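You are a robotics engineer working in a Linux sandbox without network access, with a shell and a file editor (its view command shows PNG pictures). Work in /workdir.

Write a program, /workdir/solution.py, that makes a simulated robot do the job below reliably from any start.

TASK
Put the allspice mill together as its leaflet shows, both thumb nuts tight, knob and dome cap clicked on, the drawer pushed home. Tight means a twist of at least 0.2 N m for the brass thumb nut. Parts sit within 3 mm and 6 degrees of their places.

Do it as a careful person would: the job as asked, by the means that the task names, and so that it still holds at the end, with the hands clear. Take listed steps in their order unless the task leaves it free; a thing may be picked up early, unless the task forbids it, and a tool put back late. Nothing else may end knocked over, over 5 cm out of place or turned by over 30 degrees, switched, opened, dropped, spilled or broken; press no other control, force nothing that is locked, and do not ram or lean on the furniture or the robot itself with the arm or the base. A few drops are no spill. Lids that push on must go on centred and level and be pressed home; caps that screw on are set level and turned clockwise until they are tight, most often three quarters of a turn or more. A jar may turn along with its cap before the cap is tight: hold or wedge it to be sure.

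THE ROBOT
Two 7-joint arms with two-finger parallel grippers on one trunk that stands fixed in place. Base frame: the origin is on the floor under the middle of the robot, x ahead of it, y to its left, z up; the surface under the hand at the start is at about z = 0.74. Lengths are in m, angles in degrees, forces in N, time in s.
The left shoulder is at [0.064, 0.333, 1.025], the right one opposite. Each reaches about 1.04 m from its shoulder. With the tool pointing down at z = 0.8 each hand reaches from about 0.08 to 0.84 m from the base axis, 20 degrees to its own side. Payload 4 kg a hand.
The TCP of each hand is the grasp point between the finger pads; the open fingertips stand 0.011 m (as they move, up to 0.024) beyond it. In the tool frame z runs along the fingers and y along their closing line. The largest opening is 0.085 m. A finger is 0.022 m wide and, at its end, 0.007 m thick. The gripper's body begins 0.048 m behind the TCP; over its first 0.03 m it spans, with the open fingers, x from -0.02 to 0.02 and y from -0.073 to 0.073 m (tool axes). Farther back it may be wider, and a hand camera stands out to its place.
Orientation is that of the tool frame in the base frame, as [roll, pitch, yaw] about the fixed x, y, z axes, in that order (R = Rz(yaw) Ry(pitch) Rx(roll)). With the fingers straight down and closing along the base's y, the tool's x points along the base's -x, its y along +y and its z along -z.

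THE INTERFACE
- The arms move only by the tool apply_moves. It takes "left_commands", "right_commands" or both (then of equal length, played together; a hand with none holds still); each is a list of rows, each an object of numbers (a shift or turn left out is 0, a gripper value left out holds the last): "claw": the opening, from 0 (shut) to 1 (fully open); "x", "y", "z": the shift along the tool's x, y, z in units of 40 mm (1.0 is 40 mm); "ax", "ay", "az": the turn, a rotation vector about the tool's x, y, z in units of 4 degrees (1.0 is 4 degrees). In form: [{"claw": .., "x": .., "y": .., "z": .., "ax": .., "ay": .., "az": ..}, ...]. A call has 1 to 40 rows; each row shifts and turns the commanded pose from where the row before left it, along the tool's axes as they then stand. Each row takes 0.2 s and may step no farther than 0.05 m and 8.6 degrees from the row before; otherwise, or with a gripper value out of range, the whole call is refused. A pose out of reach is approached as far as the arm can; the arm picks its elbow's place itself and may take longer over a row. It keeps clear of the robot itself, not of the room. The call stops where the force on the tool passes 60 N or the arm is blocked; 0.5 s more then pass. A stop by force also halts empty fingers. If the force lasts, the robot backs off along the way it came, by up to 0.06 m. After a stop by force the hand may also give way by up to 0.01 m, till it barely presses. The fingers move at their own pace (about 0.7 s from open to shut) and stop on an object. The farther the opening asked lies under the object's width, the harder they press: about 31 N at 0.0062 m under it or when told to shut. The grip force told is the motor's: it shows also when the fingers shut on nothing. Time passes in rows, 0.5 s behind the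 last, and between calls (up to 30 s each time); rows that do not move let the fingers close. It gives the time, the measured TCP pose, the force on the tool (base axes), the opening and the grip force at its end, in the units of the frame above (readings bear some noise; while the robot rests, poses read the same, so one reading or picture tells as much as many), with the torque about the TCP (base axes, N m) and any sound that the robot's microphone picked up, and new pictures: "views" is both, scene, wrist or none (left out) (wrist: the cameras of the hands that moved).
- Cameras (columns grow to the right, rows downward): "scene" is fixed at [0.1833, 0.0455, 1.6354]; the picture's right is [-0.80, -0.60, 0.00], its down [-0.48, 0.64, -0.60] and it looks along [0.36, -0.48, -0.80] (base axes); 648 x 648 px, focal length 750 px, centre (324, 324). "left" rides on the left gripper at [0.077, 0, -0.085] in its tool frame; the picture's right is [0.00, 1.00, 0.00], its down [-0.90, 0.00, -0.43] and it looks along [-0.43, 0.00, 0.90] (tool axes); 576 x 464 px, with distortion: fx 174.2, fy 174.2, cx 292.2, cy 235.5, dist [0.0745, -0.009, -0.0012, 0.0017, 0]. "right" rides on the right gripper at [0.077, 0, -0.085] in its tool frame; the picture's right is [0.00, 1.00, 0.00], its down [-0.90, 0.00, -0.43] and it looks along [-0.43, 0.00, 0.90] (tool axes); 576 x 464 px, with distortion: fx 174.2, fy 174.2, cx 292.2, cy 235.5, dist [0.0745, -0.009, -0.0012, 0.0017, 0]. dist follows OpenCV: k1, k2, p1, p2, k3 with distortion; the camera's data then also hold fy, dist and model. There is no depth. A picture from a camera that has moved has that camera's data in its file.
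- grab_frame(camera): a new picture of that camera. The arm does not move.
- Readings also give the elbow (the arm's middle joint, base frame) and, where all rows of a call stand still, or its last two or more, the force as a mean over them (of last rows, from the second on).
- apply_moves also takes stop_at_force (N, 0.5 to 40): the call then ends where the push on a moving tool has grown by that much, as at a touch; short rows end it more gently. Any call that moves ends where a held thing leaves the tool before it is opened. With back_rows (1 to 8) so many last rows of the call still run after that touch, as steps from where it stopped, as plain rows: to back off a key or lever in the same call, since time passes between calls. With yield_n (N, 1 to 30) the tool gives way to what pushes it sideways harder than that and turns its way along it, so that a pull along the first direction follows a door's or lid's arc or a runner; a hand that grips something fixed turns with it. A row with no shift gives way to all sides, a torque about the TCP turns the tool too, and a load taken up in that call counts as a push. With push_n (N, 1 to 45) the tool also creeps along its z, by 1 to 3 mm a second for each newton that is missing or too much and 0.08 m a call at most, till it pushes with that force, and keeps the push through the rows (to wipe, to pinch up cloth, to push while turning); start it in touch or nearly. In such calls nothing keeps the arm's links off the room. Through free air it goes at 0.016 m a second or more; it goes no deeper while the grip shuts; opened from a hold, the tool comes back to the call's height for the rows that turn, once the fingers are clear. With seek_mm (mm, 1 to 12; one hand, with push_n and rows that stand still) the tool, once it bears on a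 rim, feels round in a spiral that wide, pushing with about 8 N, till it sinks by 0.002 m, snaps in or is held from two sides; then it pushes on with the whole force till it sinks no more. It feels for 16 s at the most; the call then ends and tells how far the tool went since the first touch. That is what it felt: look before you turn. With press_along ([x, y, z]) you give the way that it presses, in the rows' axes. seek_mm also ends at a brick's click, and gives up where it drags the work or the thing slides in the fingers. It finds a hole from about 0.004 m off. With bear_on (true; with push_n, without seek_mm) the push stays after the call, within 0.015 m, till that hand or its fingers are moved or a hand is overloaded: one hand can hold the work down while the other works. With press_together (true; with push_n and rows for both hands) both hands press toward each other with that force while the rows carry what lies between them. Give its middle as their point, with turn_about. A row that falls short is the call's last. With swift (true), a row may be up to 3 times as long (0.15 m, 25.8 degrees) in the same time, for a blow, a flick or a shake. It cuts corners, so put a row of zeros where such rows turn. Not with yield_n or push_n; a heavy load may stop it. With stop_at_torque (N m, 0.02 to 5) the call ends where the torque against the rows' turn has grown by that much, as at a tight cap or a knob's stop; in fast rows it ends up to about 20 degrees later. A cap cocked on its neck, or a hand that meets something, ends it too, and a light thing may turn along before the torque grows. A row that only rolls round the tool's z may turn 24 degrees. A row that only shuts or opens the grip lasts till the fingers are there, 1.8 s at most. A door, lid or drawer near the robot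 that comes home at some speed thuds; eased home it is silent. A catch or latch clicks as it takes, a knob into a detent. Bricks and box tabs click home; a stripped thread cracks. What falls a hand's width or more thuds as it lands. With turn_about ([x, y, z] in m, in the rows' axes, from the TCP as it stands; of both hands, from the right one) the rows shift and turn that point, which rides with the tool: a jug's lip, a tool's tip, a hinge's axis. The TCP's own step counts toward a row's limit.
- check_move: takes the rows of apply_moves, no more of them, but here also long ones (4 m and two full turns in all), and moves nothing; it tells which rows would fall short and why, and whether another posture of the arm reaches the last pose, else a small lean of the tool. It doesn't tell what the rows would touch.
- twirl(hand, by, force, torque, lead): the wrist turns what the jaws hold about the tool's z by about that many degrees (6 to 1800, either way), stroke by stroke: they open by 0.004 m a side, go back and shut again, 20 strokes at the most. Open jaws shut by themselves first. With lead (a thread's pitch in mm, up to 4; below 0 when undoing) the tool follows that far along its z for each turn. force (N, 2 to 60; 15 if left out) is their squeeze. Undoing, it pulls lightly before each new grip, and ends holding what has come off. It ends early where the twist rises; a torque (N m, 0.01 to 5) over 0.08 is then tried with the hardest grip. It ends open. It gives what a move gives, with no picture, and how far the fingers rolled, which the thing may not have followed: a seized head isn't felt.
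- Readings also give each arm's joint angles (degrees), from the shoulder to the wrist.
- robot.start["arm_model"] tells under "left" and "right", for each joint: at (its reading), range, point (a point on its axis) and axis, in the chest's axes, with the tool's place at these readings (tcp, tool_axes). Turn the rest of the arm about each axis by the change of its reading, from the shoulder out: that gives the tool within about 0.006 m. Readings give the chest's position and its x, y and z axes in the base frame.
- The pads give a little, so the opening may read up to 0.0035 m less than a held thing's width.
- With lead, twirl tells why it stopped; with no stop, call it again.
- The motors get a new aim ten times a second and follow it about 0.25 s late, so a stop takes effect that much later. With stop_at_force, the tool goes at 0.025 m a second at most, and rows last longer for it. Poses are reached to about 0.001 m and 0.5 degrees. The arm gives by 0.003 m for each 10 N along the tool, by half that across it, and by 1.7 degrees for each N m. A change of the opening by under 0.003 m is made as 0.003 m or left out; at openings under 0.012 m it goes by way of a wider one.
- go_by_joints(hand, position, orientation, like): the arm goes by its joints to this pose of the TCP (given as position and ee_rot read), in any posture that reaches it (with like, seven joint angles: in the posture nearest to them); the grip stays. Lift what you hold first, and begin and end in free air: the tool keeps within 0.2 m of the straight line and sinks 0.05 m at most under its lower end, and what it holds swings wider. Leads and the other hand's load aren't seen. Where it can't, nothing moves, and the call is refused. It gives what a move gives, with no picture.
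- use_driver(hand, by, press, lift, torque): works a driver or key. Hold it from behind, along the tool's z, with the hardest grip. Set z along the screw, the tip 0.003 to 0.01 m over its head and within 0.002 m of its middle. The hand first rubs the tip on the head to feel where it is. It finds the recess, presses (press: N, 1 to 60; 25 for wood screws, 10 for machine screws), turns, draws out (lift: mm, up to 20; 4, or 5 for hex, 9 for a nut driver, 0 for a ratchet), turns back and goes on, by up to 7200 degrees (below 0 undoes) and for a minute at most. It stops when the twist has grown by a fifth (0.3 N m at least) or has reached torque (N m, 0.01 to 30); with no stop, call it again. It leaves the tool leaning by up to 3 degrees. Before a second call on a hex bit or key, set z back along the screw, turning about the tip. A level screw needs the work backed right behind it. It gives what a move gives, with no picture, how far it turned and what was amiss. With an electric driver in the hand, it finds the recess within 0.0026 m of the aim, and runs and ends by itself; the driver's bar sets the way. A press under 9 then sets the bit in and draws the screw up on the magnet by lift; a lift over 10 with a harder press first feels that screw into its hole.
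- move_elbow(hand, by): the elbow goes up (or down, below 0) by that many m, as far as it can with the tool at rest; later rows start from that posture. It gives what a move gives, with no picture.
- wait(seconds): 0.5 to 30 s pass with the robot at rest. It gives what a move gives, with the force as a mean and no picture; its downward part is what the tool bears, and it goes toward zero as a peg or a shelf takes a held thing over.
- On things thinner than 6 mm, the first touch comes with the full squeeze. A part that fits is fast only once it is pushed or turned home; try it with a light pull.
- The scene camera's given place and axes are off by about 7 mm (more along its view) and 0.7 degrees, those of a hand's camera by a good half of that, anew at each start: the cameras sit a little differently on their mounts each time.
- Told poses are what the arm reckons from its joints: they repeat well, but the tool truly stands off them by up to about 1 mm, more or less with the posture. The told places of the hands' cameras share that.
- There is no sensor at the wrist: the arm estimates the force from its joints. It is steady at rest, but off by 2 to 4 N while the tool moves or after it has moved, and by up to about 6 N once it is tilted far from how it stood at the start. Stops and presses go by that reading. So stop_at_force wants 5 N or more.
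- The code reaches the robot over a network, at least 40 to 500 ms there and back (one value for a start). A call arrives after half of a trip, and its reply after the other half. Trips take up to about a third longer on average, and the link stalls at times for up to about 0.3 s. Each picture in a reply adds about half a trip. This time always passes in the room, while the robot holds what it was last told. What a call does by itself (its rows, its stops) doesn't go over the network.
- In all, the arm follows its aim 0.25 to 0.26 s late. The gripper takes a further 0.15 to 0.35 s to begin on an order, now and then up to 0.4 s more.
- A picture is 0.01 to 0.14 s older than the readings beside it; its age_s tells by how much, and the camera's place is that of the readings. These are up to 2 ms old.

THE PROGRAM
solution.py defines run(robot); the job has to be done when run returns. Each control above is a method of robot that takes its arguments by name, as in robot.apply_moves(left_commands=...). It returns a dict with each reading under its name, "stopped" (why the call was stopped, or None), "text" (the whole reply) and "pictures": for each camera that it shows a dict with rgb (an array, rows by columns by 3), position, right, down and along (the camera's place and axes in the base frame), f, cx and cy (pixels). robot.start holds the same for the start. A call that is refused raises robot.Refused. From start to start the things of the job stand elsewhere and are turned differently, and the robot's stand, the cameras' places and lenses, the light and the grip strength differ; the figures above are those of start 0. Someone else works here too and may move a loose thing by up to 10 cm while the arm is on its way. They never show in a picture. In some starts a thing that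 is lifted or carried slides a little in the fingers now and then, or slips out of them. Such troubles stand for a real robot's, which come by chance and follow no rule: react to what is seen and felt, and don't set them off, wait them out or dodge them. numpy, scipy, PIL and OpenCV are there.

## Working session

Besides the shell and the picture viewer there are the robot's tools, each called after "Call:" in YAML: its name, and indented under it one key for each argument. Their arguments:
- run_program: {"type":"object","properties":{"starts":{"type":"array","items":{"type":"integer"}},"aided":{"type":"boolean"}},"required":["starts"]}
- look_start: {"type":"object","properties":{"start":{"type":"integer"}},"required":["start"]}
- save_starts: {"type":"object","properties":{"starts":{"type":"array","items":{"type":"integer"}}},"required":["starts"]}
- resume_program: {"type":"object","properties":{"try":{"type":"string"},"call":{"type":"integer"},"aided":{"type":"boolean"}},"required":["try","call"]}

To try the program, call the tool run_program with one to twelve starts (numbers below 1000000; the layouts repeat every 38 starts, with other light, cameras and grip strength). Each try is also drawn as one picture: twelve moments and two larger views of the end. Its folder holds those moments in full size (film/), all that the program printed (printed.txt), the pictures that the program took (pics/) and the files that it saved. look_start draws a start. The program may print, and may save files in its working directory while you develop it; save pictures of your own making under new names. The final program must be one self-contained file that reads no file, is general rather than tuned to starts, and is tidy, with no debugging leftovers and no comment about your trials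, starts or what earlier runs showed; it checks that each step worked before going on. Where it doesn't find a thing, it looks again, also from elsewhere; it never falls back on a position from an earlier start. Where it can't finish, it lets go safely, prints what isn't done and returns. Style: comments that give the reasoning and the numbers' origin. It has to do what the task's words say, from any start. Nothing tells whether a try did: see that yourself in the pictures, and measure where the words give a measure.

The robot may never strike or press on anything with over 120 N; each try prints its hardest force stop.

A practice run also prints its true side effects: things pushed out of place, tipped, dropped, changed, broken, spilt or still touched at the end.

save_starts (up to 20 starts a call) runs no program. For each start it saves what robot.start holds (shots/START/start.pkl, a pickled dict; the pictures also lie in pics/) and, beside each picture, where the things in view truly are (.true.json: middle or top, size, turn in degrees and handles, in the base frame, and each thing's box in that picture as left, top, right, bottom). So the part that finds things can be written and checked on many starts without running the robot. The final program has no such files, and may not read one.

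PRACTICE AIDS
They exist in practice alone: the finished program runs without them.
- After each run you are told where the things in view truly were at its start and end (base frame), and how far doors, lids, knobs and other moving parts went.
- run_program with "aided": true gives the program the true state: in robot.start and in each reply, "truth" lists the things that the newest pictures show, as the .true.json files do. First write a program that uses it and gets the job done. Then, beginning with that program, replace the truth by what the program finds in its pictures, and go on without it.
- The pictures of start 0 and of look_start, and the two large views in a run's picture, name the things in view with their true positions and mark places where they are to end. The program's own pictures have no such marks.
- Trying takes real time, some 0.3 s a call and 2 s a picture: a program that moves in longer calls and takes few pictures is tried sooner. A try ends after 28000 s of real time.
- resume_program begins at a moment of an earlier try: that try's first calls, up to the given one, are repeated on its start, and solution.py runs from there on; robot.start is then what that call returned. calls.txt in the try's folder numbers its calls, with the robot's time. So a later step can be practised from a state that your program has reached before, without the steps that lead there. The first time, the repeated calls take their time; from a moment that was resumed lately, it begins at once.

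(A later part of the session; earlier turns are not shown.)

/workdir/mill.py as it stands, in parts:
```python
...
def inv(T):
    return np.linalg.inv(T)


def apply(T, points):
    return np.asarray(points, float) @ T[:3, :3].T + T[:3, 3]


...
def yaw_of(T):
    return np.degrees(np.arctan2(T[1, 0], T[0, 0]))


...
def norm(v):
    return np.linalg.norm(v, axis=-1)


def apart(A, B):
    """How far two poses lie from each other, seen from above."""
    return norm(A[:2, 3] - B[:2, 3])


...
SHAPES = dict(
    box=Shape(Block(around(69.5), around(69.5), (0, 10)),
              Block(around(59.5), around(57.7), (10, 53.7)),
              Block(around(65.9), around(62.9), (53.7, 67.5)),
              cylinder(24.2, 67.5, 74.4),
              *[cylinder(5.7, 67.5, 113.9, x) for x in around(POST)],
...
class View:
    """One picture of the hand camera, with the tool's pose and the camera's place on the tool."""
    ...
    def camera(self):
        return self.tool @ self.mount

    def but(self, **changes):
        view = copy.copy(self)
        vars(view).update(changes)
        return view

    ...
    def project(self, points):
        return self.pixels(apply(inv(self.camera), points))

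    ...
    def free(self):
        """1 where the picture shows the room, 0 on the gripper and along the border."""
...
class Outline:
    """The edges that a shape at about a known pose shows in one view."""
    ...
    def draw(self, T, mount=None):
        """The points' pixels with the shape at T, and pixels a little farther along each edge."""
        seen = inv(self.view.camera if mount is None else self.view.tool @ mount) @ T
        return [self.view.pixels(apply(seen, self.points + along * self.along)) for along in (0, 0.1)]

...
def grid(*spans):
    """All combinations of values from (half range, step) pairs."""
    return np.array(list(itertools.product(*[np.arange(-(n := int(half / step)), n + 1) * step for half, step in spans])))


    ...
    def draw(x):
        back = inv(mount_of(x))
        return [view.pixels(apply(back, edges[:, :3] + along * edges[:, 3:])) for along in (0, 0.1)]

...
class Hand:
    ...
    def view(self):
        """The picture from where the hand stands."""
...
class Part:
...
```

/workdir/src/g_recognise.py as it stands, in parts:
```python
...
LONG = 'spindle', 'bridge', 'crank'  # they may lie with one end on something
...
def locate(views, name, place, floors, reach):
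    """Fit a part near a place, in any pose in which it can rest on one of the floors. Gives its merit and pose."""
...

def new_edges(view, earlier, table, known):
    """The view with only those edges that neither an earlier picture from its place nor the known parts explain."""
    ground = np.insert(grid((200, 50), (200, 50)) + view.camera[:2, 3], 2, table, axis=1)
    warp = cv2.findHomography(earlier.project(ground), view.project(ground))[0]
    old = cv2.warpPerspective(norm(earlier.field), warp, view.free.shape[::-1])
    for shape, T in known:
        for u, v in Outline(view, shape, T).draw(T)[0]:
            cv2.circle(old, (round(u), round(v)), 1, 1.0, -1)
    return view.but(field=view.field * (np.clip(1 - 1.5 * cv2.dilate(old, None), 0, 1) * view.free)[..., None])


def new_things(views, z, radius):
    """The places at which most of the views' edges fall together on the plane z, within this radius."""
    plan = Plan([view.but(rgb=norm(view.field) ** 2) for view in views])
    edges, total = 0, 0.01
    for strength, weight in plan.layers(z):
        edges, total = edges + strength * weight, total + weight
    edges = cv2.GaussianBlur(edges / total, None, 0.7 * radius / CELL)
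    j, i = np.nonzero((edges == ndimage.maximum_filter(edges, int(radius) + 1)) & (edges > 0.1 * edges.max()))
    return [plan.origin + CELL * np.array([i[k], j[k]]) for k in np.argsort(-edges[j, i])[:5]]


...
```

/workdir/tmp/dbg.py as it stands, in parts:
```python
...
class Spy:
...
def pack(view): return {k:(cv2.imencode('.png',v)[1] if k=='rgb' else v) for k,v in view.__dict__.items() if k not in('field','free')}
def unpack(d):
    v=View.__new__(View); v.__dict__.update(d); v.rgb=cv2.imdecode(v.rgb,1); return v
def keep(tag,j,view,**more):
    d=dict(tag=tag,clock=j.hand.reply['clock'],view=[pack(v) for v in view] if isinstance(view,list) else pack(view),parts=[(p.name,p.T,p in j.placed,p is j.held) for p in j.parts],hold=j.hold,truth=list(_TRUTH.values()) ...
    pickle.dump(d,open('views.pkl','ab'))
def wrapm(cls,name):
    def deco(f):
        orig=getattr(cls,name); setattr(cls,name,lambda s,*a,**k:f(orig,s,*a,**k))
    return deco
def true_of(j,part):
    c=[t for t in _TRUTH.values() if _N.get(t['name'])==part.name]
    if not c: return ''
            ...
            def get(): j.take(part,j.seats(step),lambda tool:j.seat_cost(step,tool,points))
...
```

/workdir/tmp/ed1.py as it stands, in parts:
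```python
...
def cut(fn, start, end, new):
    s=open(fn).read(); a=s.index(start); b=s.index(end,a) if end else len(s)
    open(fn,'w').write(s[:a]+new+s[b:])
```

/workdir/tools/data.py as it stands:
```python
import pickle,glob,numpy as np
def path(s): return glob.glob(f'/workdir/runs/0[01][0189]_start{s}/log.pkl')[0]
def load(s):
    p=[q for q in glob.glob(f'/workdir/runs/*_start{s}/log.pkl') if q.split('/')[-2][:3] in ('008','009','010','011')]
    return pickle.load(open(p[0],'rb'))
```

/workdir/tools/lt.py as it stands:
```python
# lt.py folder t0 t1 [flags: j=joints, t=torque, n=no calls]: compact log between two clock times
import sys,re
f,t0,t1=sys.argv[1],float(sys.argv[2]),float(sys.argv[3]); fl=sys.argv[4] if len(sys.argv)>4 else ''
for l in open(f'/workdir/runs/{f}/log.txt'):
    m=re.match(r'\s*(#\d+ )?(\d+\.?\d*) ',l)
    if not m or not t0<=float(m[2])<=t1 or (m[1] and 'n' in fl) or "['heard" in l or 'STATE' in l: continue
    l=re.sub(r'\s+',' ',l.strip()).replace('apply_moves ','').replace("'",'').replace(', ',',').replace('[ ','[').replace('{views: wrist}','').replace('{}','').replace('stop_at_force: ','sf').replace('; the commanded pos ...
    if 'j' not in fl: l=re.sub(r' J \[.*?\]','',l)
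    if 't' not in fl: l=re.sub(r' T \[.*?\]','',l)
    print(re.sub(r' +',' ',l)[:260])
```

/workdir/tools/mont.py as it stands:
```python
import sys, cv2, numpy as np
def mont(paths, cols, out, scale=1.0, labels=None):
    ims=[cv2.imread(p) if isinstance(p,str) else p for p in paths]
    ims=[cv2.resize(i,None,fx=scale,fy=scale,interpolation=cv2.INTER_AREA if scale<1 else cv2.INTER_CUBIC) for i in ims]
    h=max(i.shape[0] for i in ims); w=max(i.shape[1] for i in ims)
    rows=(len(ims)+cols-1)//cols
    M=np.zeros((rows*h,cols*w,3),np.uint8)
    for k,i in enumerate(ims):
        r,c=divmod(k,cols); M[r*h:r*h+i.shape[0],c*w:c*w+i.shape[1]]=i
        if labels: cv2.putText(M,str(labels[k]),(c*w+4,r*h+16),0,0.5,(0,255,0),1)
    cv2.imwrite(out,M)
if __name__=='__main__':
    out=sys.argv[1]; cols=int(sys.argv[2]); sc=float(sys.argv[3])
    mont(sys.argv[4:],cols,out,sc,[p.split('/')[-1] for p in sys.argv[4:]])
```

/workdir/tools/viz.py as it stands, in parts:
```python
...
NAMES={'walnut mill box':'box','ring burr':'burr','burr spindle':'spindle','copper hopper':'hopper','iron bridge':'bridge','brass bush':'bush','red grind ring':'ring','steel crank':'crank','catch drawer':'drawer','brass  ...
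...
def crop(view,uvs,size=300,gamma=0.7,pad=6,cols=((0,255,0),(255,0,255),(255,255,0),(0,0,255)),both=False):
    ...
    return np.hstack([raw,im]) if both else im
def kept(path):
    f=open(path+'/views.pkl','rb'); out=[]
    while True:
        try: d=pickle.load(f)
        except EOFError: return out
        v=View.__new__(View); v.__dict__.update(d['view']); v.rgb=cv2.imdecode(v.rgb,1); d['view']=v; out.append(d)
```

```bash
cd /workdir; cat tools/build.py; cat tmp/ed1.py | head -20; python3 - <<'E'
s=open('tools/viz.py').read()
i=s.index('def kept')
s=s[:i]+'''def unpack(d):
    v=View.__new__(View); v.__dict__.update(d); v.rgb=cv2.imdecode(v.rgb,1); return v
def kept(path,tags=None):
    f=open(path+'/views.pkl','rb'); out=[]
    while True:
        try: d=pickle.load(f)
        except EOFError: return out
        if tags and d['tag'] not in tags: continue
        d['view']=[unpack(v) for v in d['view']] if isinstance(d['view'],list) else unpack(d['view']); out.append(d)
def first(path): return [unpack(v) for v in pickle.load(open(path+'/first.pkl','rb'))]
'''
open('tools/viz.py','w').write(s)
E
for s in 60 62 63 76 84; do echo == $s; grep -E "TROUBLE|nut (before|after)|square|heard|DONE|part (crank|spindle|knob|cap)" runs/023_start$s/log.txt | grep -v "^ " | cut -c1-150; done
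```

```text
import glob,sys
def source(extra=()):
    return ''.join(open(f).read() for f in sorted(glob.glob('/workdir/src/[a-y]_*.py'))+list(extra))
if __name__=='__main__':
    open('/workdir/mill.py','w').write(source())
    if len(sys.argv)>1: open('/workdir/solution.py','w').write(source(sys.argv[1:]))
def sub(fn, old, new):
    s=open(fn).read()
    assert s.count(old)==1, (fn, s.count(old), old)
    open(fn,'w').write(s.replace(old,new))
def cut(fn, start, end, new):
    s=open(fn).read(); a=s.index(start); b=s.index(end,a) if end else len(s)
    open(fn,'w').write(s[:a]+new+s[b:])
== 60
158 part spindle 1 q 0.44 [  1.4  -1.7  57.   -0.   -0.  -90. ] truth [ 633. -317.  856.] foot 797 yaw -85.0 tilt 0 box yaw 93.5
242 nut before truth [ 630. -264.  875.] foot 868 yaw 37.0 tilt 0
372 nut after truth [ 630. -264.  869.] foot 862 yaw 10.0 tilt 0 turned 2228
394 nut before truth [ 636. -368.  875.] foot 868 yaw -84.0 tilt 0
523 nut after truth [ 636. -368.  869.] foot 862 yaw -114.0 tilt 0 turned 2183
568 square before truth [ 633. -317.  856.] foot 797 yaw -84.0 tilt 0 box yaw 93.3
579 square after truth [ 633. -317.  856.] foot 797 yaw -88.0 tilt 0
599 part crank 1 q 0.62 [ -0.1  -0.2 149.8   0.1   4.9  -0.6] truth [ 631. -280.  896.] foot 883 yaw 93.0 tilt 5 box yaw 93.5
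620 part crank 3 q 0.62 [ -0.   -0.5 150.5  -0.1   5.   -0.3] truth [ 631. -280.  896.] foot 883 yaw 93.0 tilt 5 box yaw 93.6
620 part crank 1 q 0.61 [ -0.   -0.5 150.7  -0.2   5.2  -1.2] truth [ 631. -280.  896.] foot 883 yaw 93.0 tilt 5 box yaw 93.6
628.1 ['heard: snap']
645 part crank 1 q 0.59 [  0.2  -0.4 150.7  -0.2   5.2  -0.1] truth [ 631. -280.  896.] foot 882 yaw 93.0 tilt 6 box yaw 93.5
645 part crank 1 q 0.60 [  0.2  -0.4 150.7  -0.3   5.2  -0. ] truth [ 631. -280.  896.] foot 882 yaw 93.0 tilt 6 box yaw 93.5
651.3 ['heard: snap']
657 part crank 1 q 0.68 [  1.1  -0.9 150.6  -0.1  -0.    0.3] truth [ 631. -280.  898.] foot 886 yaw 93.0 tilt 2 box yaw 93.5
694 DONE
== 62
125 part spindle 1 q 0.42 [ -0.   -0.6  57.    0.    0.  -45. ] truth [ 436. -238.  856.] foot 797 yaw -97.0 tilt 0 box yaw 38.4
210 nut before truth [ 477. -205.  875.] foot 868 yaw -144.0 tilt 0
350 nut after truth [ 477. -204.  869.] foot 862 yaw -173.0 tilt 0 turned 2214
379 nut before truth [ 395. -269.  875.] foot 868 yaw -94.0 tilt 0
523 nut after truth [ 394. -270.  869.] foot 862 yaw -125.0 tilt 0 turned 2215
581 square before truth [ 435. -238.  856.] foot 797 yaw -97.0 tilt 0 box yaw 38.6
598 square after truth [ 435. -238.  856.] foot 797 yaw -143.0 tilt 0
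626 part crank 1 q 0.61 [ -0.6  -0.5 149.9  -0.2   5.   -1.7] truth [ 464. -216.  896.] foot 883 yaw 38.0 tilt 5 box yaw 38.6
651 part crank 3 q 0.63 [ -0.1  -0.5 150.2  -0.    4.8  -0.6] truth [ 464. -216.  896.] foot 883 yaw 38.0 tilt 5 box yaw 38.6
651 part crank 1 q 0.72 [ -0.2  -0.4 150.3   0.1   4.7  -0.8] truth [ 464. -216.  896.] foot 883 yaw 38.0 tilt 5 box yaw 38.6
666 part knob 1 q 0.80 [ 74.9   0.  149.1   0.    0.  -45. ] truth [ 493. -192.  904.] foot 888 yaw -175.0 tilt 6 box yaw 38.6
675.4 ['heard: snap']
693 part crank 1 q 0.59 [  0.5   0.3 150.4  -0.    4.7  -1.6] truth [ 464. -215.  896.] foot 882 yaw 38.0 tilt 6 box yaw 38.6
693 part crank 1 q 0.59 [  0.6   0.3 150.5  -0.1   4.7  -1.6] truth [ 464. -215.  896.] foot 882 yaw 38.0 tilt 6 box yaw 38.6
701.4 ['heard: snap']
711 part crank 1 q 0.73 [  2.7   0.1 150.6   0.    0.1  -0.8] truth [ 464. -215.  898.] foot 886 yaw 38.0 tilt 2 box yaw 39.0
747 DONE
== 63
211 part spindle 1 q 0.49 [ 0.4 -0.  57.   0.   0.  15. ] truth [ 651. -454.  856.] foot 797 yaw -90.0 tilt 0 box yaw -10.0
282 nut before truth [ 702. -463.  875.] foot 868 yaw 167.0 tilt 0
425 nut after truth [ 702. -463.  869.] foot 862 yaw 142.0 tilt 0 turned 2314
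448 nut before truth [ 600. -445.  875.] foot 868 yaw -44.0 tilt 0
577 nut after truth [ 600. -444.  869.] foot 862 yaw -69.0 tilt 0 turned 2198
624 square before truth [ 651. -454.  856.] foot 797 yaw -90.0 tilt 0 box yaw -10.4
634 square after truth [ 651. -453.  856.] foot 797 yaw -101.0 tilt 0
657 part crank 1 q 0.59 [  0.2   0.1 149.7   0.3   5.1  -0.3] truth [ 687. -460.  896.] foot 883 yaw -11.0 tilt 5 box yaw -10.4
677 part crank 3 q 0.57 [  0.3   0.1 150.    0.1   4.3  -0.2] truth [ 687. -460.  896.] foot 883 yaw -11.0 tilt 5 box yaw -10.3
677 part crank 1 q 0.52 [  0.3   0.4 150.1   0.    4.1  -1. ] truth [ 687. -460.  896.] foot 883 yaw -11.0 tilt 5 box yaw -10.3
690 part knob 1 q 0.61 [ 75.   -1.4 149.7   0.    0.   15. ] truth [ 724. -468.  903.] foot 888 yaw -128.0 tilt 7 box yaw -10.4
701.1 ['heard: snap']
716 part crank 1 q 0.63 [  0.8  -0.3 150.2   0.3   4.   -0.4] truth [ 687. -460.  896.] foot 882 yaw -10.0 tilt 6 box yaw -10.3
716 part crank 1 q 0.65 [  0.8  -0.3 150.3   0.5   3.8  -0.5] truth [ 687. -460.  896.] foot 882 yaw -10.0 tilt 6 box yaw -10.3
721.7 ['heard: snap']
730 part crank 1 q 0.73 [  2.4  -0.4 150.5  -0.    0.1   1.1] truth [ 687. -460.  898.] foot 886 yaw -10.0 tilt 3 box yaw -10.5
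769 DONE
== 76
120 part spindle 1 q 0.44 [-0.5 -1.2 57.   0.   0.  90. ] truth [ 654. -371.  856.] foot 797 yaw -90.0 tilt 0 box yaw -91.9
199 nut before truth [ 653. -423.  875.] foot 868 yaw 71.0 tilt 0
365 nut after truth [ 653. -423.  869.] foot 862 yaw 44.0 tilt 0 turned 2634
387 nut before truth [ 656. -320.  875.] foot 868 yaw -169.0 tilt 0
555 nut after truth [ 656. -319.  869.] foot 862 yaw 163.0 tilt 0 turned 2755
605 square before truth [ 654. -371.  856.] foot 797 yaw -90.0 tilt 0 box yaw -92.0
617 square after truth [ 654. -371.  856.] foot 797 yaw -91.0 tilt 0
641 part crank 1 q 0.61 [ -0.   -0.2 150.2  -0.2   4.9  -0.5] truth [ 653. -408.  896.] foot 883 yaw -92.0 tilt 5 box yaw -91.9
662 part crank 3 q 0.63 [  0.   -0.3 150.4  -0.5   4.3   0.1] truth [ 653. -408.  896.] foot 883 yaw -92.0 tilt 5 box yaw -92.1
662 part crank 1 q 0.69 [  0.2  -0.4 150.5  -0.6   4.3  -0.1] truth [ 653. -408.  896.] foot 883 yaw -92.0 tilt 5 box yaw -92.1
671.2 ['heard: snap']
690 part crank 1 q 0.71 [  0.2  -0.  150.4  -0.8   4.4   0.1] truth [ 653. -408.  896.] foot 882 yaw -93.0 tilt 7 box yaw -92.1
690 part crank 1 q 0.69 [  0.2  -0.1 150.4  -0.9   4.6   0.2] truth [ 653. -408.  896.] foot 882 yaw -93.0 tilt 7 box yaw -92.1
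696.6 ['heard: snap']
703 part crank 1 q 0.70 [  1.9  -0.  150.4   0.1   0.1   1.1] truth [ 653. -408.  898.] foot 886 yaw -93.0 tilt 2 box yaw -92.2
760 DONE
== 84
165 part spindle 1 q 0.34 [  0.9   0.2  57.    0.    0.  -75. ] truth [ 552. -425.  856.] foot 797 yaw -83.0 tilt 0 box yaw 82.0
241 nut before truth [ 559. -373.  875.] foot 868 yaw -173.0 tilt 0
374 nut after truth [ 559. -373.  869.] foot 862 yaw 166.0 tilt 0 turned 2235
395 nut before truth [ 545. -476.  875.] foot 868 yaw -128.0 tilt 0
538 nut after truth [ 545. -476.  869.] foot 862 yaw -151.0 tilt 0 turned 2336
594 square before truth [ 552. -425.  856.] foot 797 yaw -82.0 tilt 0 box yaw 82.1
605 square after truth [ 552. -425.  856.] foot 797 yaw -99.0 tilt 0
628 part crank 1 q 0.55 [  0.4  -0.7 149.8   0.    5.   -1.3] truth [ 559. -389.  896.] foot 883 yaw 81.0 tilt 5 box yaw 82.1
650 part crank 3 q 0.60 [ -0.3   0.  150.1   0.4   6.5  -0.4] truth [ 559. -389.  896.] foot 883 yaw 81.0 tilt 5 box yaw 81.9
650 part crank 1 q 0.68 [ -0.4  -0.2 150.4   0.5   6.3  -0.5] truth [ 559. -389.  896.] foot 883 yaw 81.0 tilt 5 box yaw 81.9
664 part knob 1 q 0.78 [ 73.8   1.9 147.2   0.    0.  -75. ] truth [ 563. -353.  904.] foot 889 yaw 174.0 tilt 6 box yaw 81.9
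676 part knob 3 q 0.68 [ 72.9   0.2 150.3   0.    0.  -75. ] truth [ 563. -353.  904.] foot 889 yaw 174.0 tilt 6 box yaw 81.9
685.3 ['heard: snap']
704 part crank 1 q 0.56 [ -0.4   0.  150.4   0.5   6.2   0.1] truth [ 557. -389.  896.] foot 882 yaw 82.0 tilt 6 box yaw 82.1
704 part crank 1 q 0.56 [ -0.4   0.  150.4   0.4   6.1   0.3] truth [ 557. -389.  896.] foot 882 yaw 82.0 tilt 6 box yaw 82.1
710.4 ['heard: snap']
717 part crank 1 q 0.63 [  0.5  -0.7 150.4  -0.1  -0.    0.4] truth [ 557. -389.  898.] foot 887 yaw 82.0 tilt 2 box yaw 82.0
754 DONE
```

```bash
cd /workdir; cat runs/023_start63/printed.txt | tail -5; ls runs/023_start63 | grep -v "^z\|state"; python3 tools/lt.py 023_start84 340 375 t | cut -c1-200; python3 tools/lt.py 023_start76 320 365 t | cut -c1-200
```

```text
DONE 768.6
bench.pkl
calls.txt
film
film.png
first.pkl
log.txt
pics
printed.txt
solution.py
views.pkl
#136 341.7 n=12 -> [559.4 -373.3 888.5] [-179.8,0.0,131.1] F [0.9,1.0,-1.0] T [-0.01,0.1,0.04] w 0.0345 0.0
#137 342.6 n=1 -> [559.4 -373.3 888.2] [-179.7,0.0,130.8] F [0.5,0.9,-1.0] T [-0.04,0.02,0.03] w 0.0345 0.1
#138 343.8 n=1 claw=16 -> [559.3 -373.3 888.4] [-179.7,0.0,130.8] F [0.37,0.88,-0.77] T [-0.03,0.02,0.04] w 0.0252 22.2
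#139 348.8 n=12 {stop_at_torque: 0.3} -> [559.2 -373.3 887.7] [-179.9,0.1,-139.4] F [-1.2,-0.4,-0.8] T [0.29,-0.21,0.2] w 0.0252 21.1
#140 350.0 n=1 claw=34 -> [559.4 -373.2 888. ] [-179.9,0.1,-139.4] F [-0.46,0.51,-1.09] T [0.07,-0.13,0.21] w 0.0345 0.1
#141 354.4 n=12 -> [559.5 -374. 888.6] [179.9,0.1,130.4] F [0.9,2.0,-0.8] T [-0.08,-0.16,0.1] w 0.0345 0.2
#142 355.2 n=1 -> [559.2 -373.2 888. ] [179.9,0.2,130.5] F [0.4,1.3,-0.9] T [-0.02,-0.21,0.15] w 0.0345 0.0
#143 356.4 n=1 claw=16 -> [559.2 -373.3 888.3] [-179.8,-0.2,130.4] F [0.31,0.73,-0.97] T [-0.04,-0.2,0.1] w 0.0252 21.8
#144 357.5 n=12 {stop_at_torque: 0.3} -> [558.9 -372.5 886.8] [-179.9,-0.5,118.2] F [0.6,0.5,-0.6] T [0.37,-0.1,0.12] w 0.0255 21.3 stopped in row 2: the torque grew by the amount asked
#145 358.7 n=1 claw=34 -> [558.9 -373.7 888.1] [-179.9,-0.5,118.2] F [0.76,0.72,-1.52] T [0.07,0.06,0.05] w 0.0345 0.0
#146 359.6 n=1 -> [559.9 -373.7 889. ] [180.0,0.2,118.2] F [-0.1,-0.5,-0.3] T [0.18,-0.18,0.03] w 0.0345 0.1
#147 361.0 n=1 claw=16 -> [559.5 -373.9 889.1] [-179.9,0.2,118.2] F [-0.5,-0.53,-0.39] T [0.18,-0.13,0.05] w 0.0255 22.2
#148 362.6 n=12 {stop_at_torque: 0.3} -> [559.4 -373.2 888. ] [-179.9,-0.1,86.6] F [-2.0,-1.0,-1.1] T [0.47,-0.46,0.03] w 0.0255 22.4 stopped in row 2: the torque grew by the amount asked
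#149 363.6 n=1 claw=34 -> [559.4 -373.2 888. ] [-179.8,-0.1,86.7] F [-2.0,-1.1,-1.05] T [0.49,-0.4,0.04] w 0.0348 0.0
#150 364.4 n=1 -> [559.4 -373.2 888. ] [-179.9,-0.1,86.7] F [-2.0,-1.2,-1.1] T [0.48,-0.4,0.04] w 0.0348 0.0
#151 365.7 n=1 claw=16 -> [559.2 -374.5 887.9] [-179.9,-0.1,86.7] F [-2.09,-0.5,-1.28] T [0.27,-0.47,0.05] w 0.0255 23.9
#152 367.1 n=10 {stop_at_torque: 0.3} -> [558.7 -374.3 887.7] [-179.9,-0.1,57.6] F [-1.1,3.0,0.3] T [-0.2,-0.4,0.0] w 0.0252 23.6 stopped in row 2: the torque grew by the amount asked
#153 368.3 n=1 claw=34 -> [558.8 -374.6 887.8] [180.0,-0.1,57.1] F [-0.81,3.09,0.19] T [-0.13,-0.26,0.01] w 0.0345 0.0
#154 369.4 n=2 -> [558.6 -375. 928. ] [180.0,-0.1,57.1] F [-1.0,1.8,-0.8] T [0.03,-0.28,0.09] w 0.0345 0.1
#155 373.7 n=18 claw=85 -> [558.4 -375. 940. ] [-179.8,0.1,-42.5] F [0.8,0.3,0.2] T [0.14,-0.03,0.11] w 0.0849 0.1
374 box q 0.72 [0.06 0.28] -0.06
374 part nut 2 q 0.80 [52. 0. 122.4 0. 0. 0. ] truth [559. -373. 869.] foot 862 yaw 166.0 tilt 0 box yaw 82.0
374 part bridge 1 q 0.60 [-0.8 -0. 114. 0. 0. 0. ] truth [553. -426. 858.] foot 854 yaw -98.0 tilt 0 box yaw 82.0
374 nut after truth [559. -373. 869.] foot 862 yaw 166.0 tilt 0 turned 2235
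#124 320.2 n=1 claw=16 -> [652.1 -421.9 888.2] [-179.9,0.0,126.5] F [-1.34,1.32,0.45] T [-0.16,-0.27,-0.07] w 0.0252 21.3
#125 321.7 n=12 {stop_at_torque: 0.3} -> [652.5 -421.6 888. ] [-179.9,-0.6,93.2] F [0.9,1.8,-0.3] T [0.04,0.0,-0.31] w 0.0252 21.3 stopped in row 3: the torque grew by the amount asked
#126 322.9 n=1 claw=34 -> [652. -422.6 887.6] [-179.9,-0.6,93.8] F [0.23,1.6,0.39] T [-0.21,-0.12,-0.07] w 0.0345 0.0
#127 323.8 n=1 -> [652.7 -423.1 888.4] [179.9,0.1,93.8] F [0.3,0.8,-0.1] T [-0.09,0.01,-0.11] w 0.0345 0.1
#128 325.1 n=1 claw=16 -> [652.6 -423.3 888.5] [179.8,0.1,93.8] F [-0.09,1.02,0.01] T [-0.2,-0.02,-0.15] w 0.0252 23.0
#129 326.2 n=11 {stop_at_torque: 0.3} -> [652.4 -423.8 888. ] [179.9,-0.1,84.6] F [-0.4,-0.3,-0.9] T [0.17,-0.17,0.03] w 0.0255 23.9 stopped in row 2: the torque grew by the amount asked
#130 327.6 n=1 claw=34 -> [652.4 -423.8 887.9] [-180.0,-0.1,84.9] F [-0.37,-1.37,-0.26] T [0.25,-0.06,0.08] w 0.0348 0.2
#131 328.5 n=1 -> [652.7 -422.7 888.1] [179.9,-0.1,84.9] F [-1.2,-0.6,0.3] T [0.11,-0.14,0.12] w 0.0348 0.0
#132 329.9 n=1 claw=16 -> [652.5 -422.8 888. ] [-180.0,-0.1,84.9] F [-0.93,0.0,0.97] T [-0.02,0.15,0.11] w 0.0255 23.4
#133 334.6 n=10 {stop_at_torque: 0.3} -> [652.7 -423.4 888.9] [-179.7,0.1,-143.2] F [0.5,0.4,1.7] T [0.03,0.0,-0.08] w 0.0255 23.4
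#134 335.7 n=1 claw=34 -> [652.5 -422.7 888.2] [-179.7,0.0,-143.2] F [-0.36,0.61,0.81] T [0.17,-0.26,-0.02] w 0.0348 0.0
#135 340.5 n=12 -> [652.7 -422.9 888.1] [179.9,0.3,126.5] F [0.6,2.3,0.1] T [-0.36,0.12,-0.11] w 0.0348 0.0
#136 341.4 n=1 -> [652.8 -422.5 887.7] [-179.7,-0.1,126.5] F [-0.7,1.0,0.0] T [-0.24,-0.11,-0.05] w 0.0348 0.1
#137 342.8 n=1 claw=16 -> [652.5 -422.8 887.9] [-179.7,-0.1,126.4] F [-0.81,0.87,-0.07] T [-0.34,0.02,-0.09] w 0.0255 22.8
#138 344.4 n=12 {stop_at_torque: 0.3} -> [652.5 -422.2 887.4] [-179.7,-0.4,83.7] F [-0.6,-0.3,0.3] T [-0.01,-0.14,-0.13] w 0.0255 23.5 stopped in row 3: the torque grew by the amount asked
#139 345.7 n=1 claw=34 -> [652.6 -422.1 887.5] [-179.7,-0.4,83.8] F [-0.34,-0.55,-0.4] T [0.15,-0.05,-0.09] w 0.0348 0.1
#140 346.7 n=1 -> [652. -422.9 887. ] [-179.6,0.1,83.7] F [-1.0,1.2,-1.1] T [-0.06,-0.17,-0.13] w 0.0348 0.1
#141 348.0 n=1 claw=16 -> [652.3 -422.9 887.4] [-179.8,0.1,83.8] F [-1.3,1.47,-1.26] T [-0.23,-0.38,-0.08] w 0.0255 23.2
#142 349.4 n=10 {stop_at_torque: 0.3} -> [652.5 -422.6 887.2] [-179.7,-0.1,58.7] F [-0.1,0.4,-1.0] T [0.13,0.08,-0.02] w 0.0252 22.8 stopped in row 2: the torque grew by the amount asked
#143 350.7 n=1 claw=34 -> [652.5 -422.6 887.1] [-179.7,-0.1,58.7] F [0.01,0.22,-1.1] T [0.07,0.09,0.03] w 0.0345 0.1
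#144 351.7 n=1 -> [652.7 -422.7 888.6] [-179.7,-0.2,58.7] F [-0.1,0.2,-1.6] T [0.09,0.02,-0.01] w 0.0345 0.0
#145 353.0 n=1 claw=16 -> [652.6 -422.7 888.6] [-179.8,-0.1,58.7] F [-0.52,0.33,-1.66] T [0.02,0.1,0.03] w 0.0252 20.1
#146 357.5 n=9 {stop_at_torque: 0.3} -> [652.3 -422.4 888.7] [180.0,0.0,-73.6] F [-0.5,1.4,-0.2] T [-0.14,-0.07,-0.17] w 0.0261 22.3 stopped in row 7: the torque grew by the amount asked
#147 359.2 n=1 claw=34 -> [652.3 -422.4 888.7] [-180.0,0.0,-73.4] F [-0.12,0.72,-0.45] T [-0.07,0.03,-0.06] w 0.0339 0.0
#148 360.3 n=2 -> [652.1 -423. 929. ] [-179.9,0.0,-73.4] F [-0.7,-0.4,-0.6] T [0.14,-0.15,0.16] w 0.0339 0.2
#149 364.8 n=18 claw=85 -> [651.9 -422.8 939.8] [-180.0,0.1,26.6] F [-0.4,0.5,0.8] T [-0.03,-0.02,0.03] w 0.0852 0.1
365 box q 0.72 [-0.01 -0.42] 0.08
365 part nut 2 q 0.83 [51.8 0. 122.3 0. 0. 0. ] truth [653. -423. 869.] foot 862 yaw 44.0 tilt 0 box yaw -91.8
365 part bridge 1 q 0.69 [-0.7 -0.6 114. 0. 0. 180. ] truth [654. -371. 858.] foot 854 yaw -92.0 tilt 0 box yaw -91.8
365 nut after truth [653. -423. 869.] foot 862 yaw 44.0 tilt 0 turned 2634
```

View /workdir/runs/023_start63/film.png

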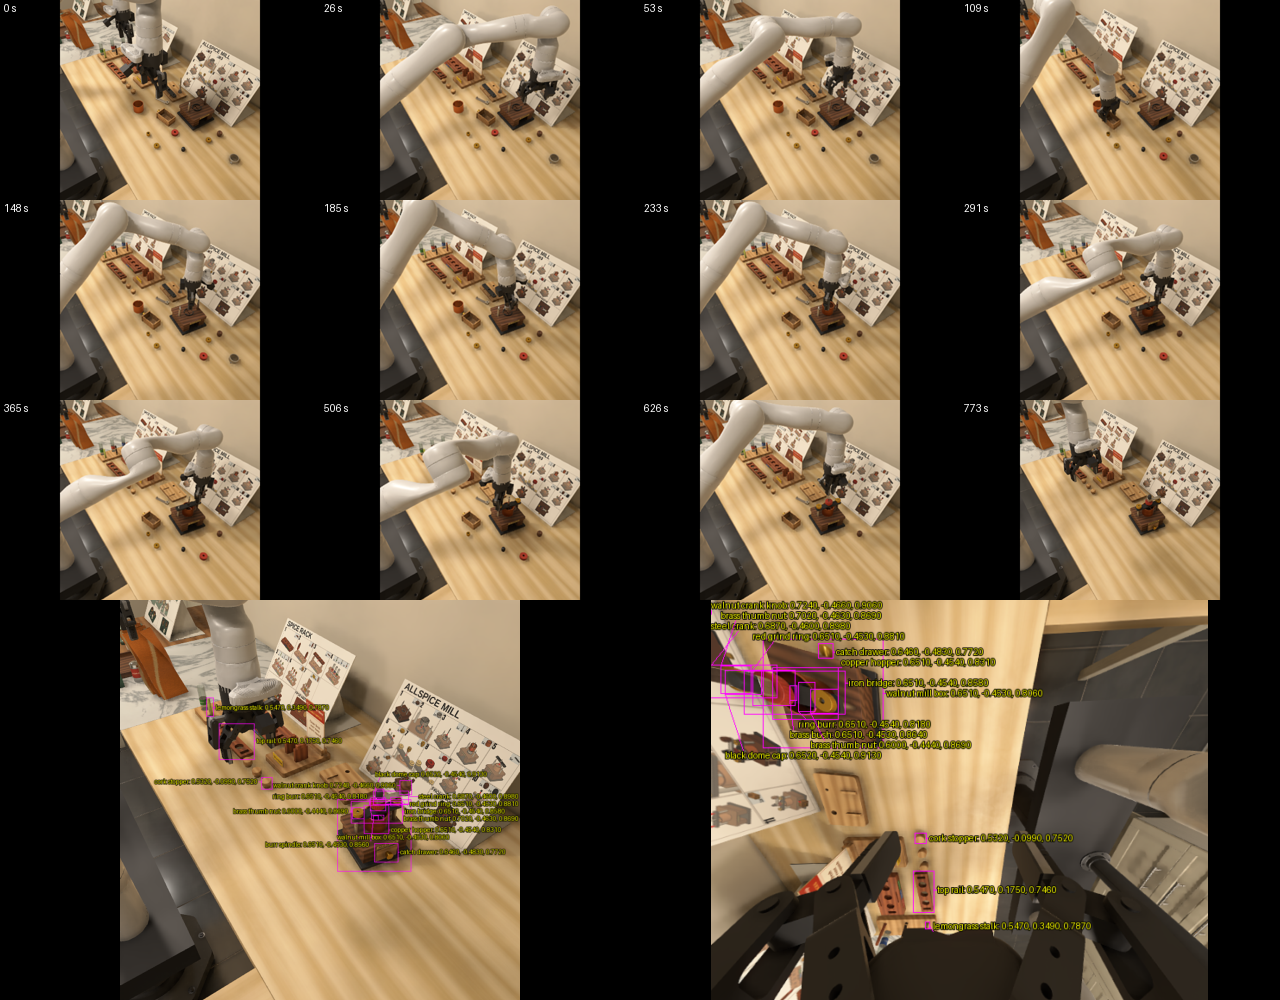

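```bash
cd /workdir; for d in runs/01[5-9]_start* runs/02*_start*; do [ -f $d/log.txt ] && echo -n "$(basename $d):$(grep -oE " w 0\.0[0-9]+ [0-9.]+" $d/log.txt | awk '$3>10{print $3}' | sort -n | awk '{a[NR]=$1} END{print a[int(NR/2)+1]}') "; done; echo; grep -l "crack" runs/*/log.txt; grep -h "nut before\|nut after" runs/021*/log.txt | cut -c1-100 | head
```

```text
015_start0:27.5 015_start2:29.0 015_start26:31.1 016_start2:29.6 017_start0:30.9 017_start18:37.2 017_start2:27.7 017_start26:34.7 017_start31:26.5 017_start8:42.7 018_start39: 018_start41: 018_start42: 018_start43: 018_start44: 018_start45: 018_start47: 018_start48: 018_start49: 018_start50: 018_start51: 018_start52: 019_start0:30.7 020_start56:34.2 020_start60:31.6 020_start62:40.2 020_start63:26.8 020_start64:19.4 020_start69:34.6 020_start76:24.0 020_start78:24.7 020_start84:23.7 020_start86:32.6 020_start89:25.8 020_start90:33.5 021_start78:23.3 022_start1: 022_start2: 022_start3: 022_start4: 022_start5: 022_start56: 022_start6: 022_start60: 022_start62: 022_start63: 022_start76: 022_start84: 023_start1:37.0 023_start2:28.9 023_start3: 023_start4: 023_start5: 023_start56:34.5 023_start6: 023_start60:31.7 023_start62:38.4 023_start63:25.5 023_start76:23.4 023_start84:24.0 
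```

```bash
cd /workdir; export OMP_NUM_THREADS=1 OPENBLAS_NUM_THREADS=1; python3 - <<'E'
exec(open('tmp/ed1.py').read())
cut('src/g_recognise.py','def new_edges','def new_things','''def new_edges(view, earlier, table, known, taken):
    """The view with only those edges that neither an earlier picture from its place nor the known parts explain.

    `taken` are the points of things that stood in the earlier picture, and have been moved since."""
    old = norm(earlier.field)
    for points in taken:
        hull = cv2.convexHull(earlier.project(points).astype(np.int32))
        cv2.polylines(cv2.fillConvexPoly(old, hull, 0), [hull], True, 0, 5)
    ground = np.insert(grid((200, 50), (200, 50)) + view.camera[:2, 3], 2, table, axis=1)
    warp = cv2.findHomography(earlier.project(ground), view.project(ground))[0]
    old = cv2.warpPerspective(old, warp, view.free.shape[::-1])
    for shape, T in known:
        for u, v in Outline(view, shape, T).draw(T)[0]:
            cv2.circle(old, (round(u), round(v)), 1, 1.0, -1)
    return view.but(field=view.field * (np.clip(1 - 1.5 * cv2.dilate(old, None), 0, 1) * view.free)[..., None])


''')
E
python3 tools/build.py
cat > tmp/s1.py <<'E'
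import sys; sys.path.insert(0,'tools')
from viz import *
import time
def test(folder,limit=99,show=None):
    fv=first(folder); b=pickle.load(open(folder+'/bench.pkl','rb'))
    for k,d in enumerate(kept(folder,('sweep',))[:limit]):
        if not d['lost']: continue
        name=d['lost'][0]
        known=[(SHAPES[n],T) for n,T,_,_ in d['parts']]
        taken=[Part(n,T).points for n,T in b['parts'] if not any(n==m and apart(T,U)<1.5 for m,U,_,_ in d['parts'])]
        if abs(yaw_of(inv(fv[0].tool)@d['view'][0].tool))>20: continue
        t=time.process_time()
        views=[new_edges(v,f,d['table'],known,taken) for v,f in zip(d['view'],fv)]
        shape=SHAPES[name]; size=max(shape.radius,shape.height/2)*(0.6 if name in LONG else 1)
        tr=[np.array(t['centre'])*1000 for t in d['truth'] if NAMES.get(t['name'])==name]
        out=[]
        for place in new_things(views,d['table']+12,size):
            m,T=locate(views,name,place,[d['table']],0.4*size+8)
            out.append('%.2f(%.0f)'%(m,min(norm(apply(T,shape.middle)[:2]-c[:2]) for c in tr)))
        print(folder,k,d['lost'],out,'%.1f'%(time.process_time()-t))
if __name__=='__main__':
    test('runs/023_start56',4); test('runs/023_start1')
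E
python3 tmp/s1.py
```

```text
runs/023_start56 0 ['bush'] ['0.28(5)', '0.16(116)', '0.15(61)', '0.26(151)', '0.09(273)'] 3.6
runs/023_start56 2 ['bush'] ['0.29(5)', '0.15(61)', '0.14(103)', '0.25(146)', '0.09(270)'] 3.2
runs/023_start56 3 ['bush'] ['0.29(5)', '0.19(72)', '0.15(103)', '0.26(151)', '0.09(325)'] 3.2
runs/023_start1 0 ['nut'] ['0.35(0)'] 1.8
runs/023_start1 1 ['cap'] ['0.64(1)', '0.14(77)'] 1.9
runs/023_start1 2 ['knob'] ['0.42(1)', '0.17(223)', '0.12(120)', '0.07(146)'] 2.6
runs/023_start1 3 ['ring'] ['0.87(0)', '0.14(278)'] 2.0
runs/023_start1 4 ['ring', 'bush'] ['0.10(277)', '0.86(1)', '0.13(273)'] 2.3
runs/023_start1 5 ['ring', 'hopper', 'bush'] ['0.19(324)', '0.11(282)', '0.87(0)', '0.15(273)'] 2.6
```

```bash
cd /workdir; export OMP_NUM_THREADS=1 OPENBLAS_NUM_THREADS=1; cat > tmp/s2.py <<'E'
import sys; sys.path.insert(0,'tools')
from viz import *
import time
ims=[]
for d in kept('runs/023_start56',('examine',))[:4]+kept('runs/023_start1',('examine',)):
    name=d['name']; shape=SHAPES[name]
    place=apply(d['guess'],shape.middle)
    tr=min([np.array(t['centre'])*1000 for t in d['truth'] if NAMES.get(t['name'])==name],key=lambda c:norm(c[:2]-place[:2]))
    out=[]
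    for reach,p in ((8,place),(20,place),(8,tr)):
        t=time.process_time(); m,T=locate(d['view'],name,p[:2],[d['table']],reach)
        out.append('%.2f(%.0f) %.1fs'%(m,norm(apply(T,shape.middle)[:2]-tr[:2]),time.process_time()-t))
    print(name,'%.0f'%norm(place[:2]-tr[:2]),out)
    if len(ims)<12 and m>0 and norm(place[:2]-tr[:2])<60:
        for v in d['view']:
            o=Outline(v,shape,T)
            if len(o.points): ims.append(crop(v,[o.draw(T)[0]],200,pad=20))
while len(ims)%6: ims.append(ims[0]*0)
cv2.imwrite('tmp/m.png',np.vstack([np.hstack(ims[i:i+6]) for i in range(0,len(ims),6)]))
E
python3 tmp/s2.py
```

```text
bush 53 ['0.16(40) 0.4s', '0.20(37) 0.6s', '0.46(1) 0.3s']
bush 24 ['0.12(25) 0.4s', '0.42(0) 0.6s', '0.42(0) 0.3s']
bush 307 ['0.15(304) 0.3s', '0.22(322) 0.5s', '0.68(1) 0.1s']
bush 53 ['0.18(40) 0.4s', '0.19(37) 0.6s', '0.45(0) 0.3s']
nut 4 ['0.51(1) 0.4s', '0.51(1) 0.6s', '0.52(1) 0.4s']
nut 1 ['0.84(1) 0.4s', '0.84(1) 0.7s', '0.84(1) 0.4s']
cap 77 ['0.26(67) 0.3s', '0.30(59) 0.4s', '0.75(1) 0.2s']
cap 17 ['0.34(5) 0.3s', '0.74(0) 0.4s', '0.74(0) 0.2s']
cap 4 ['0.77(1) 0.2s', '0.77(1) 0.4s', '0.77(1) 0.2s']
cap 2 ['0.87(0) 0.3s', '0.87(0) 0.4s', '0.87(0) 0.3s']
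knob 1 ['0.74(1) 0.3s', '0.74(1) 0.6s', '0.74(1) 0.3s']
ring 278 ['0.07(268) 0.4s', '0.28(256) 0.7s', '0.00(0) 0.0s']
bush 534 ['0.14(537) 0.4s', '0.38(522) 0.7s', '0.00(0) 0.0s']
hopper 5 ['0.78(0) 0.6s', '0.78(0) 1.4s', '0.78(0) 0.7s']
```

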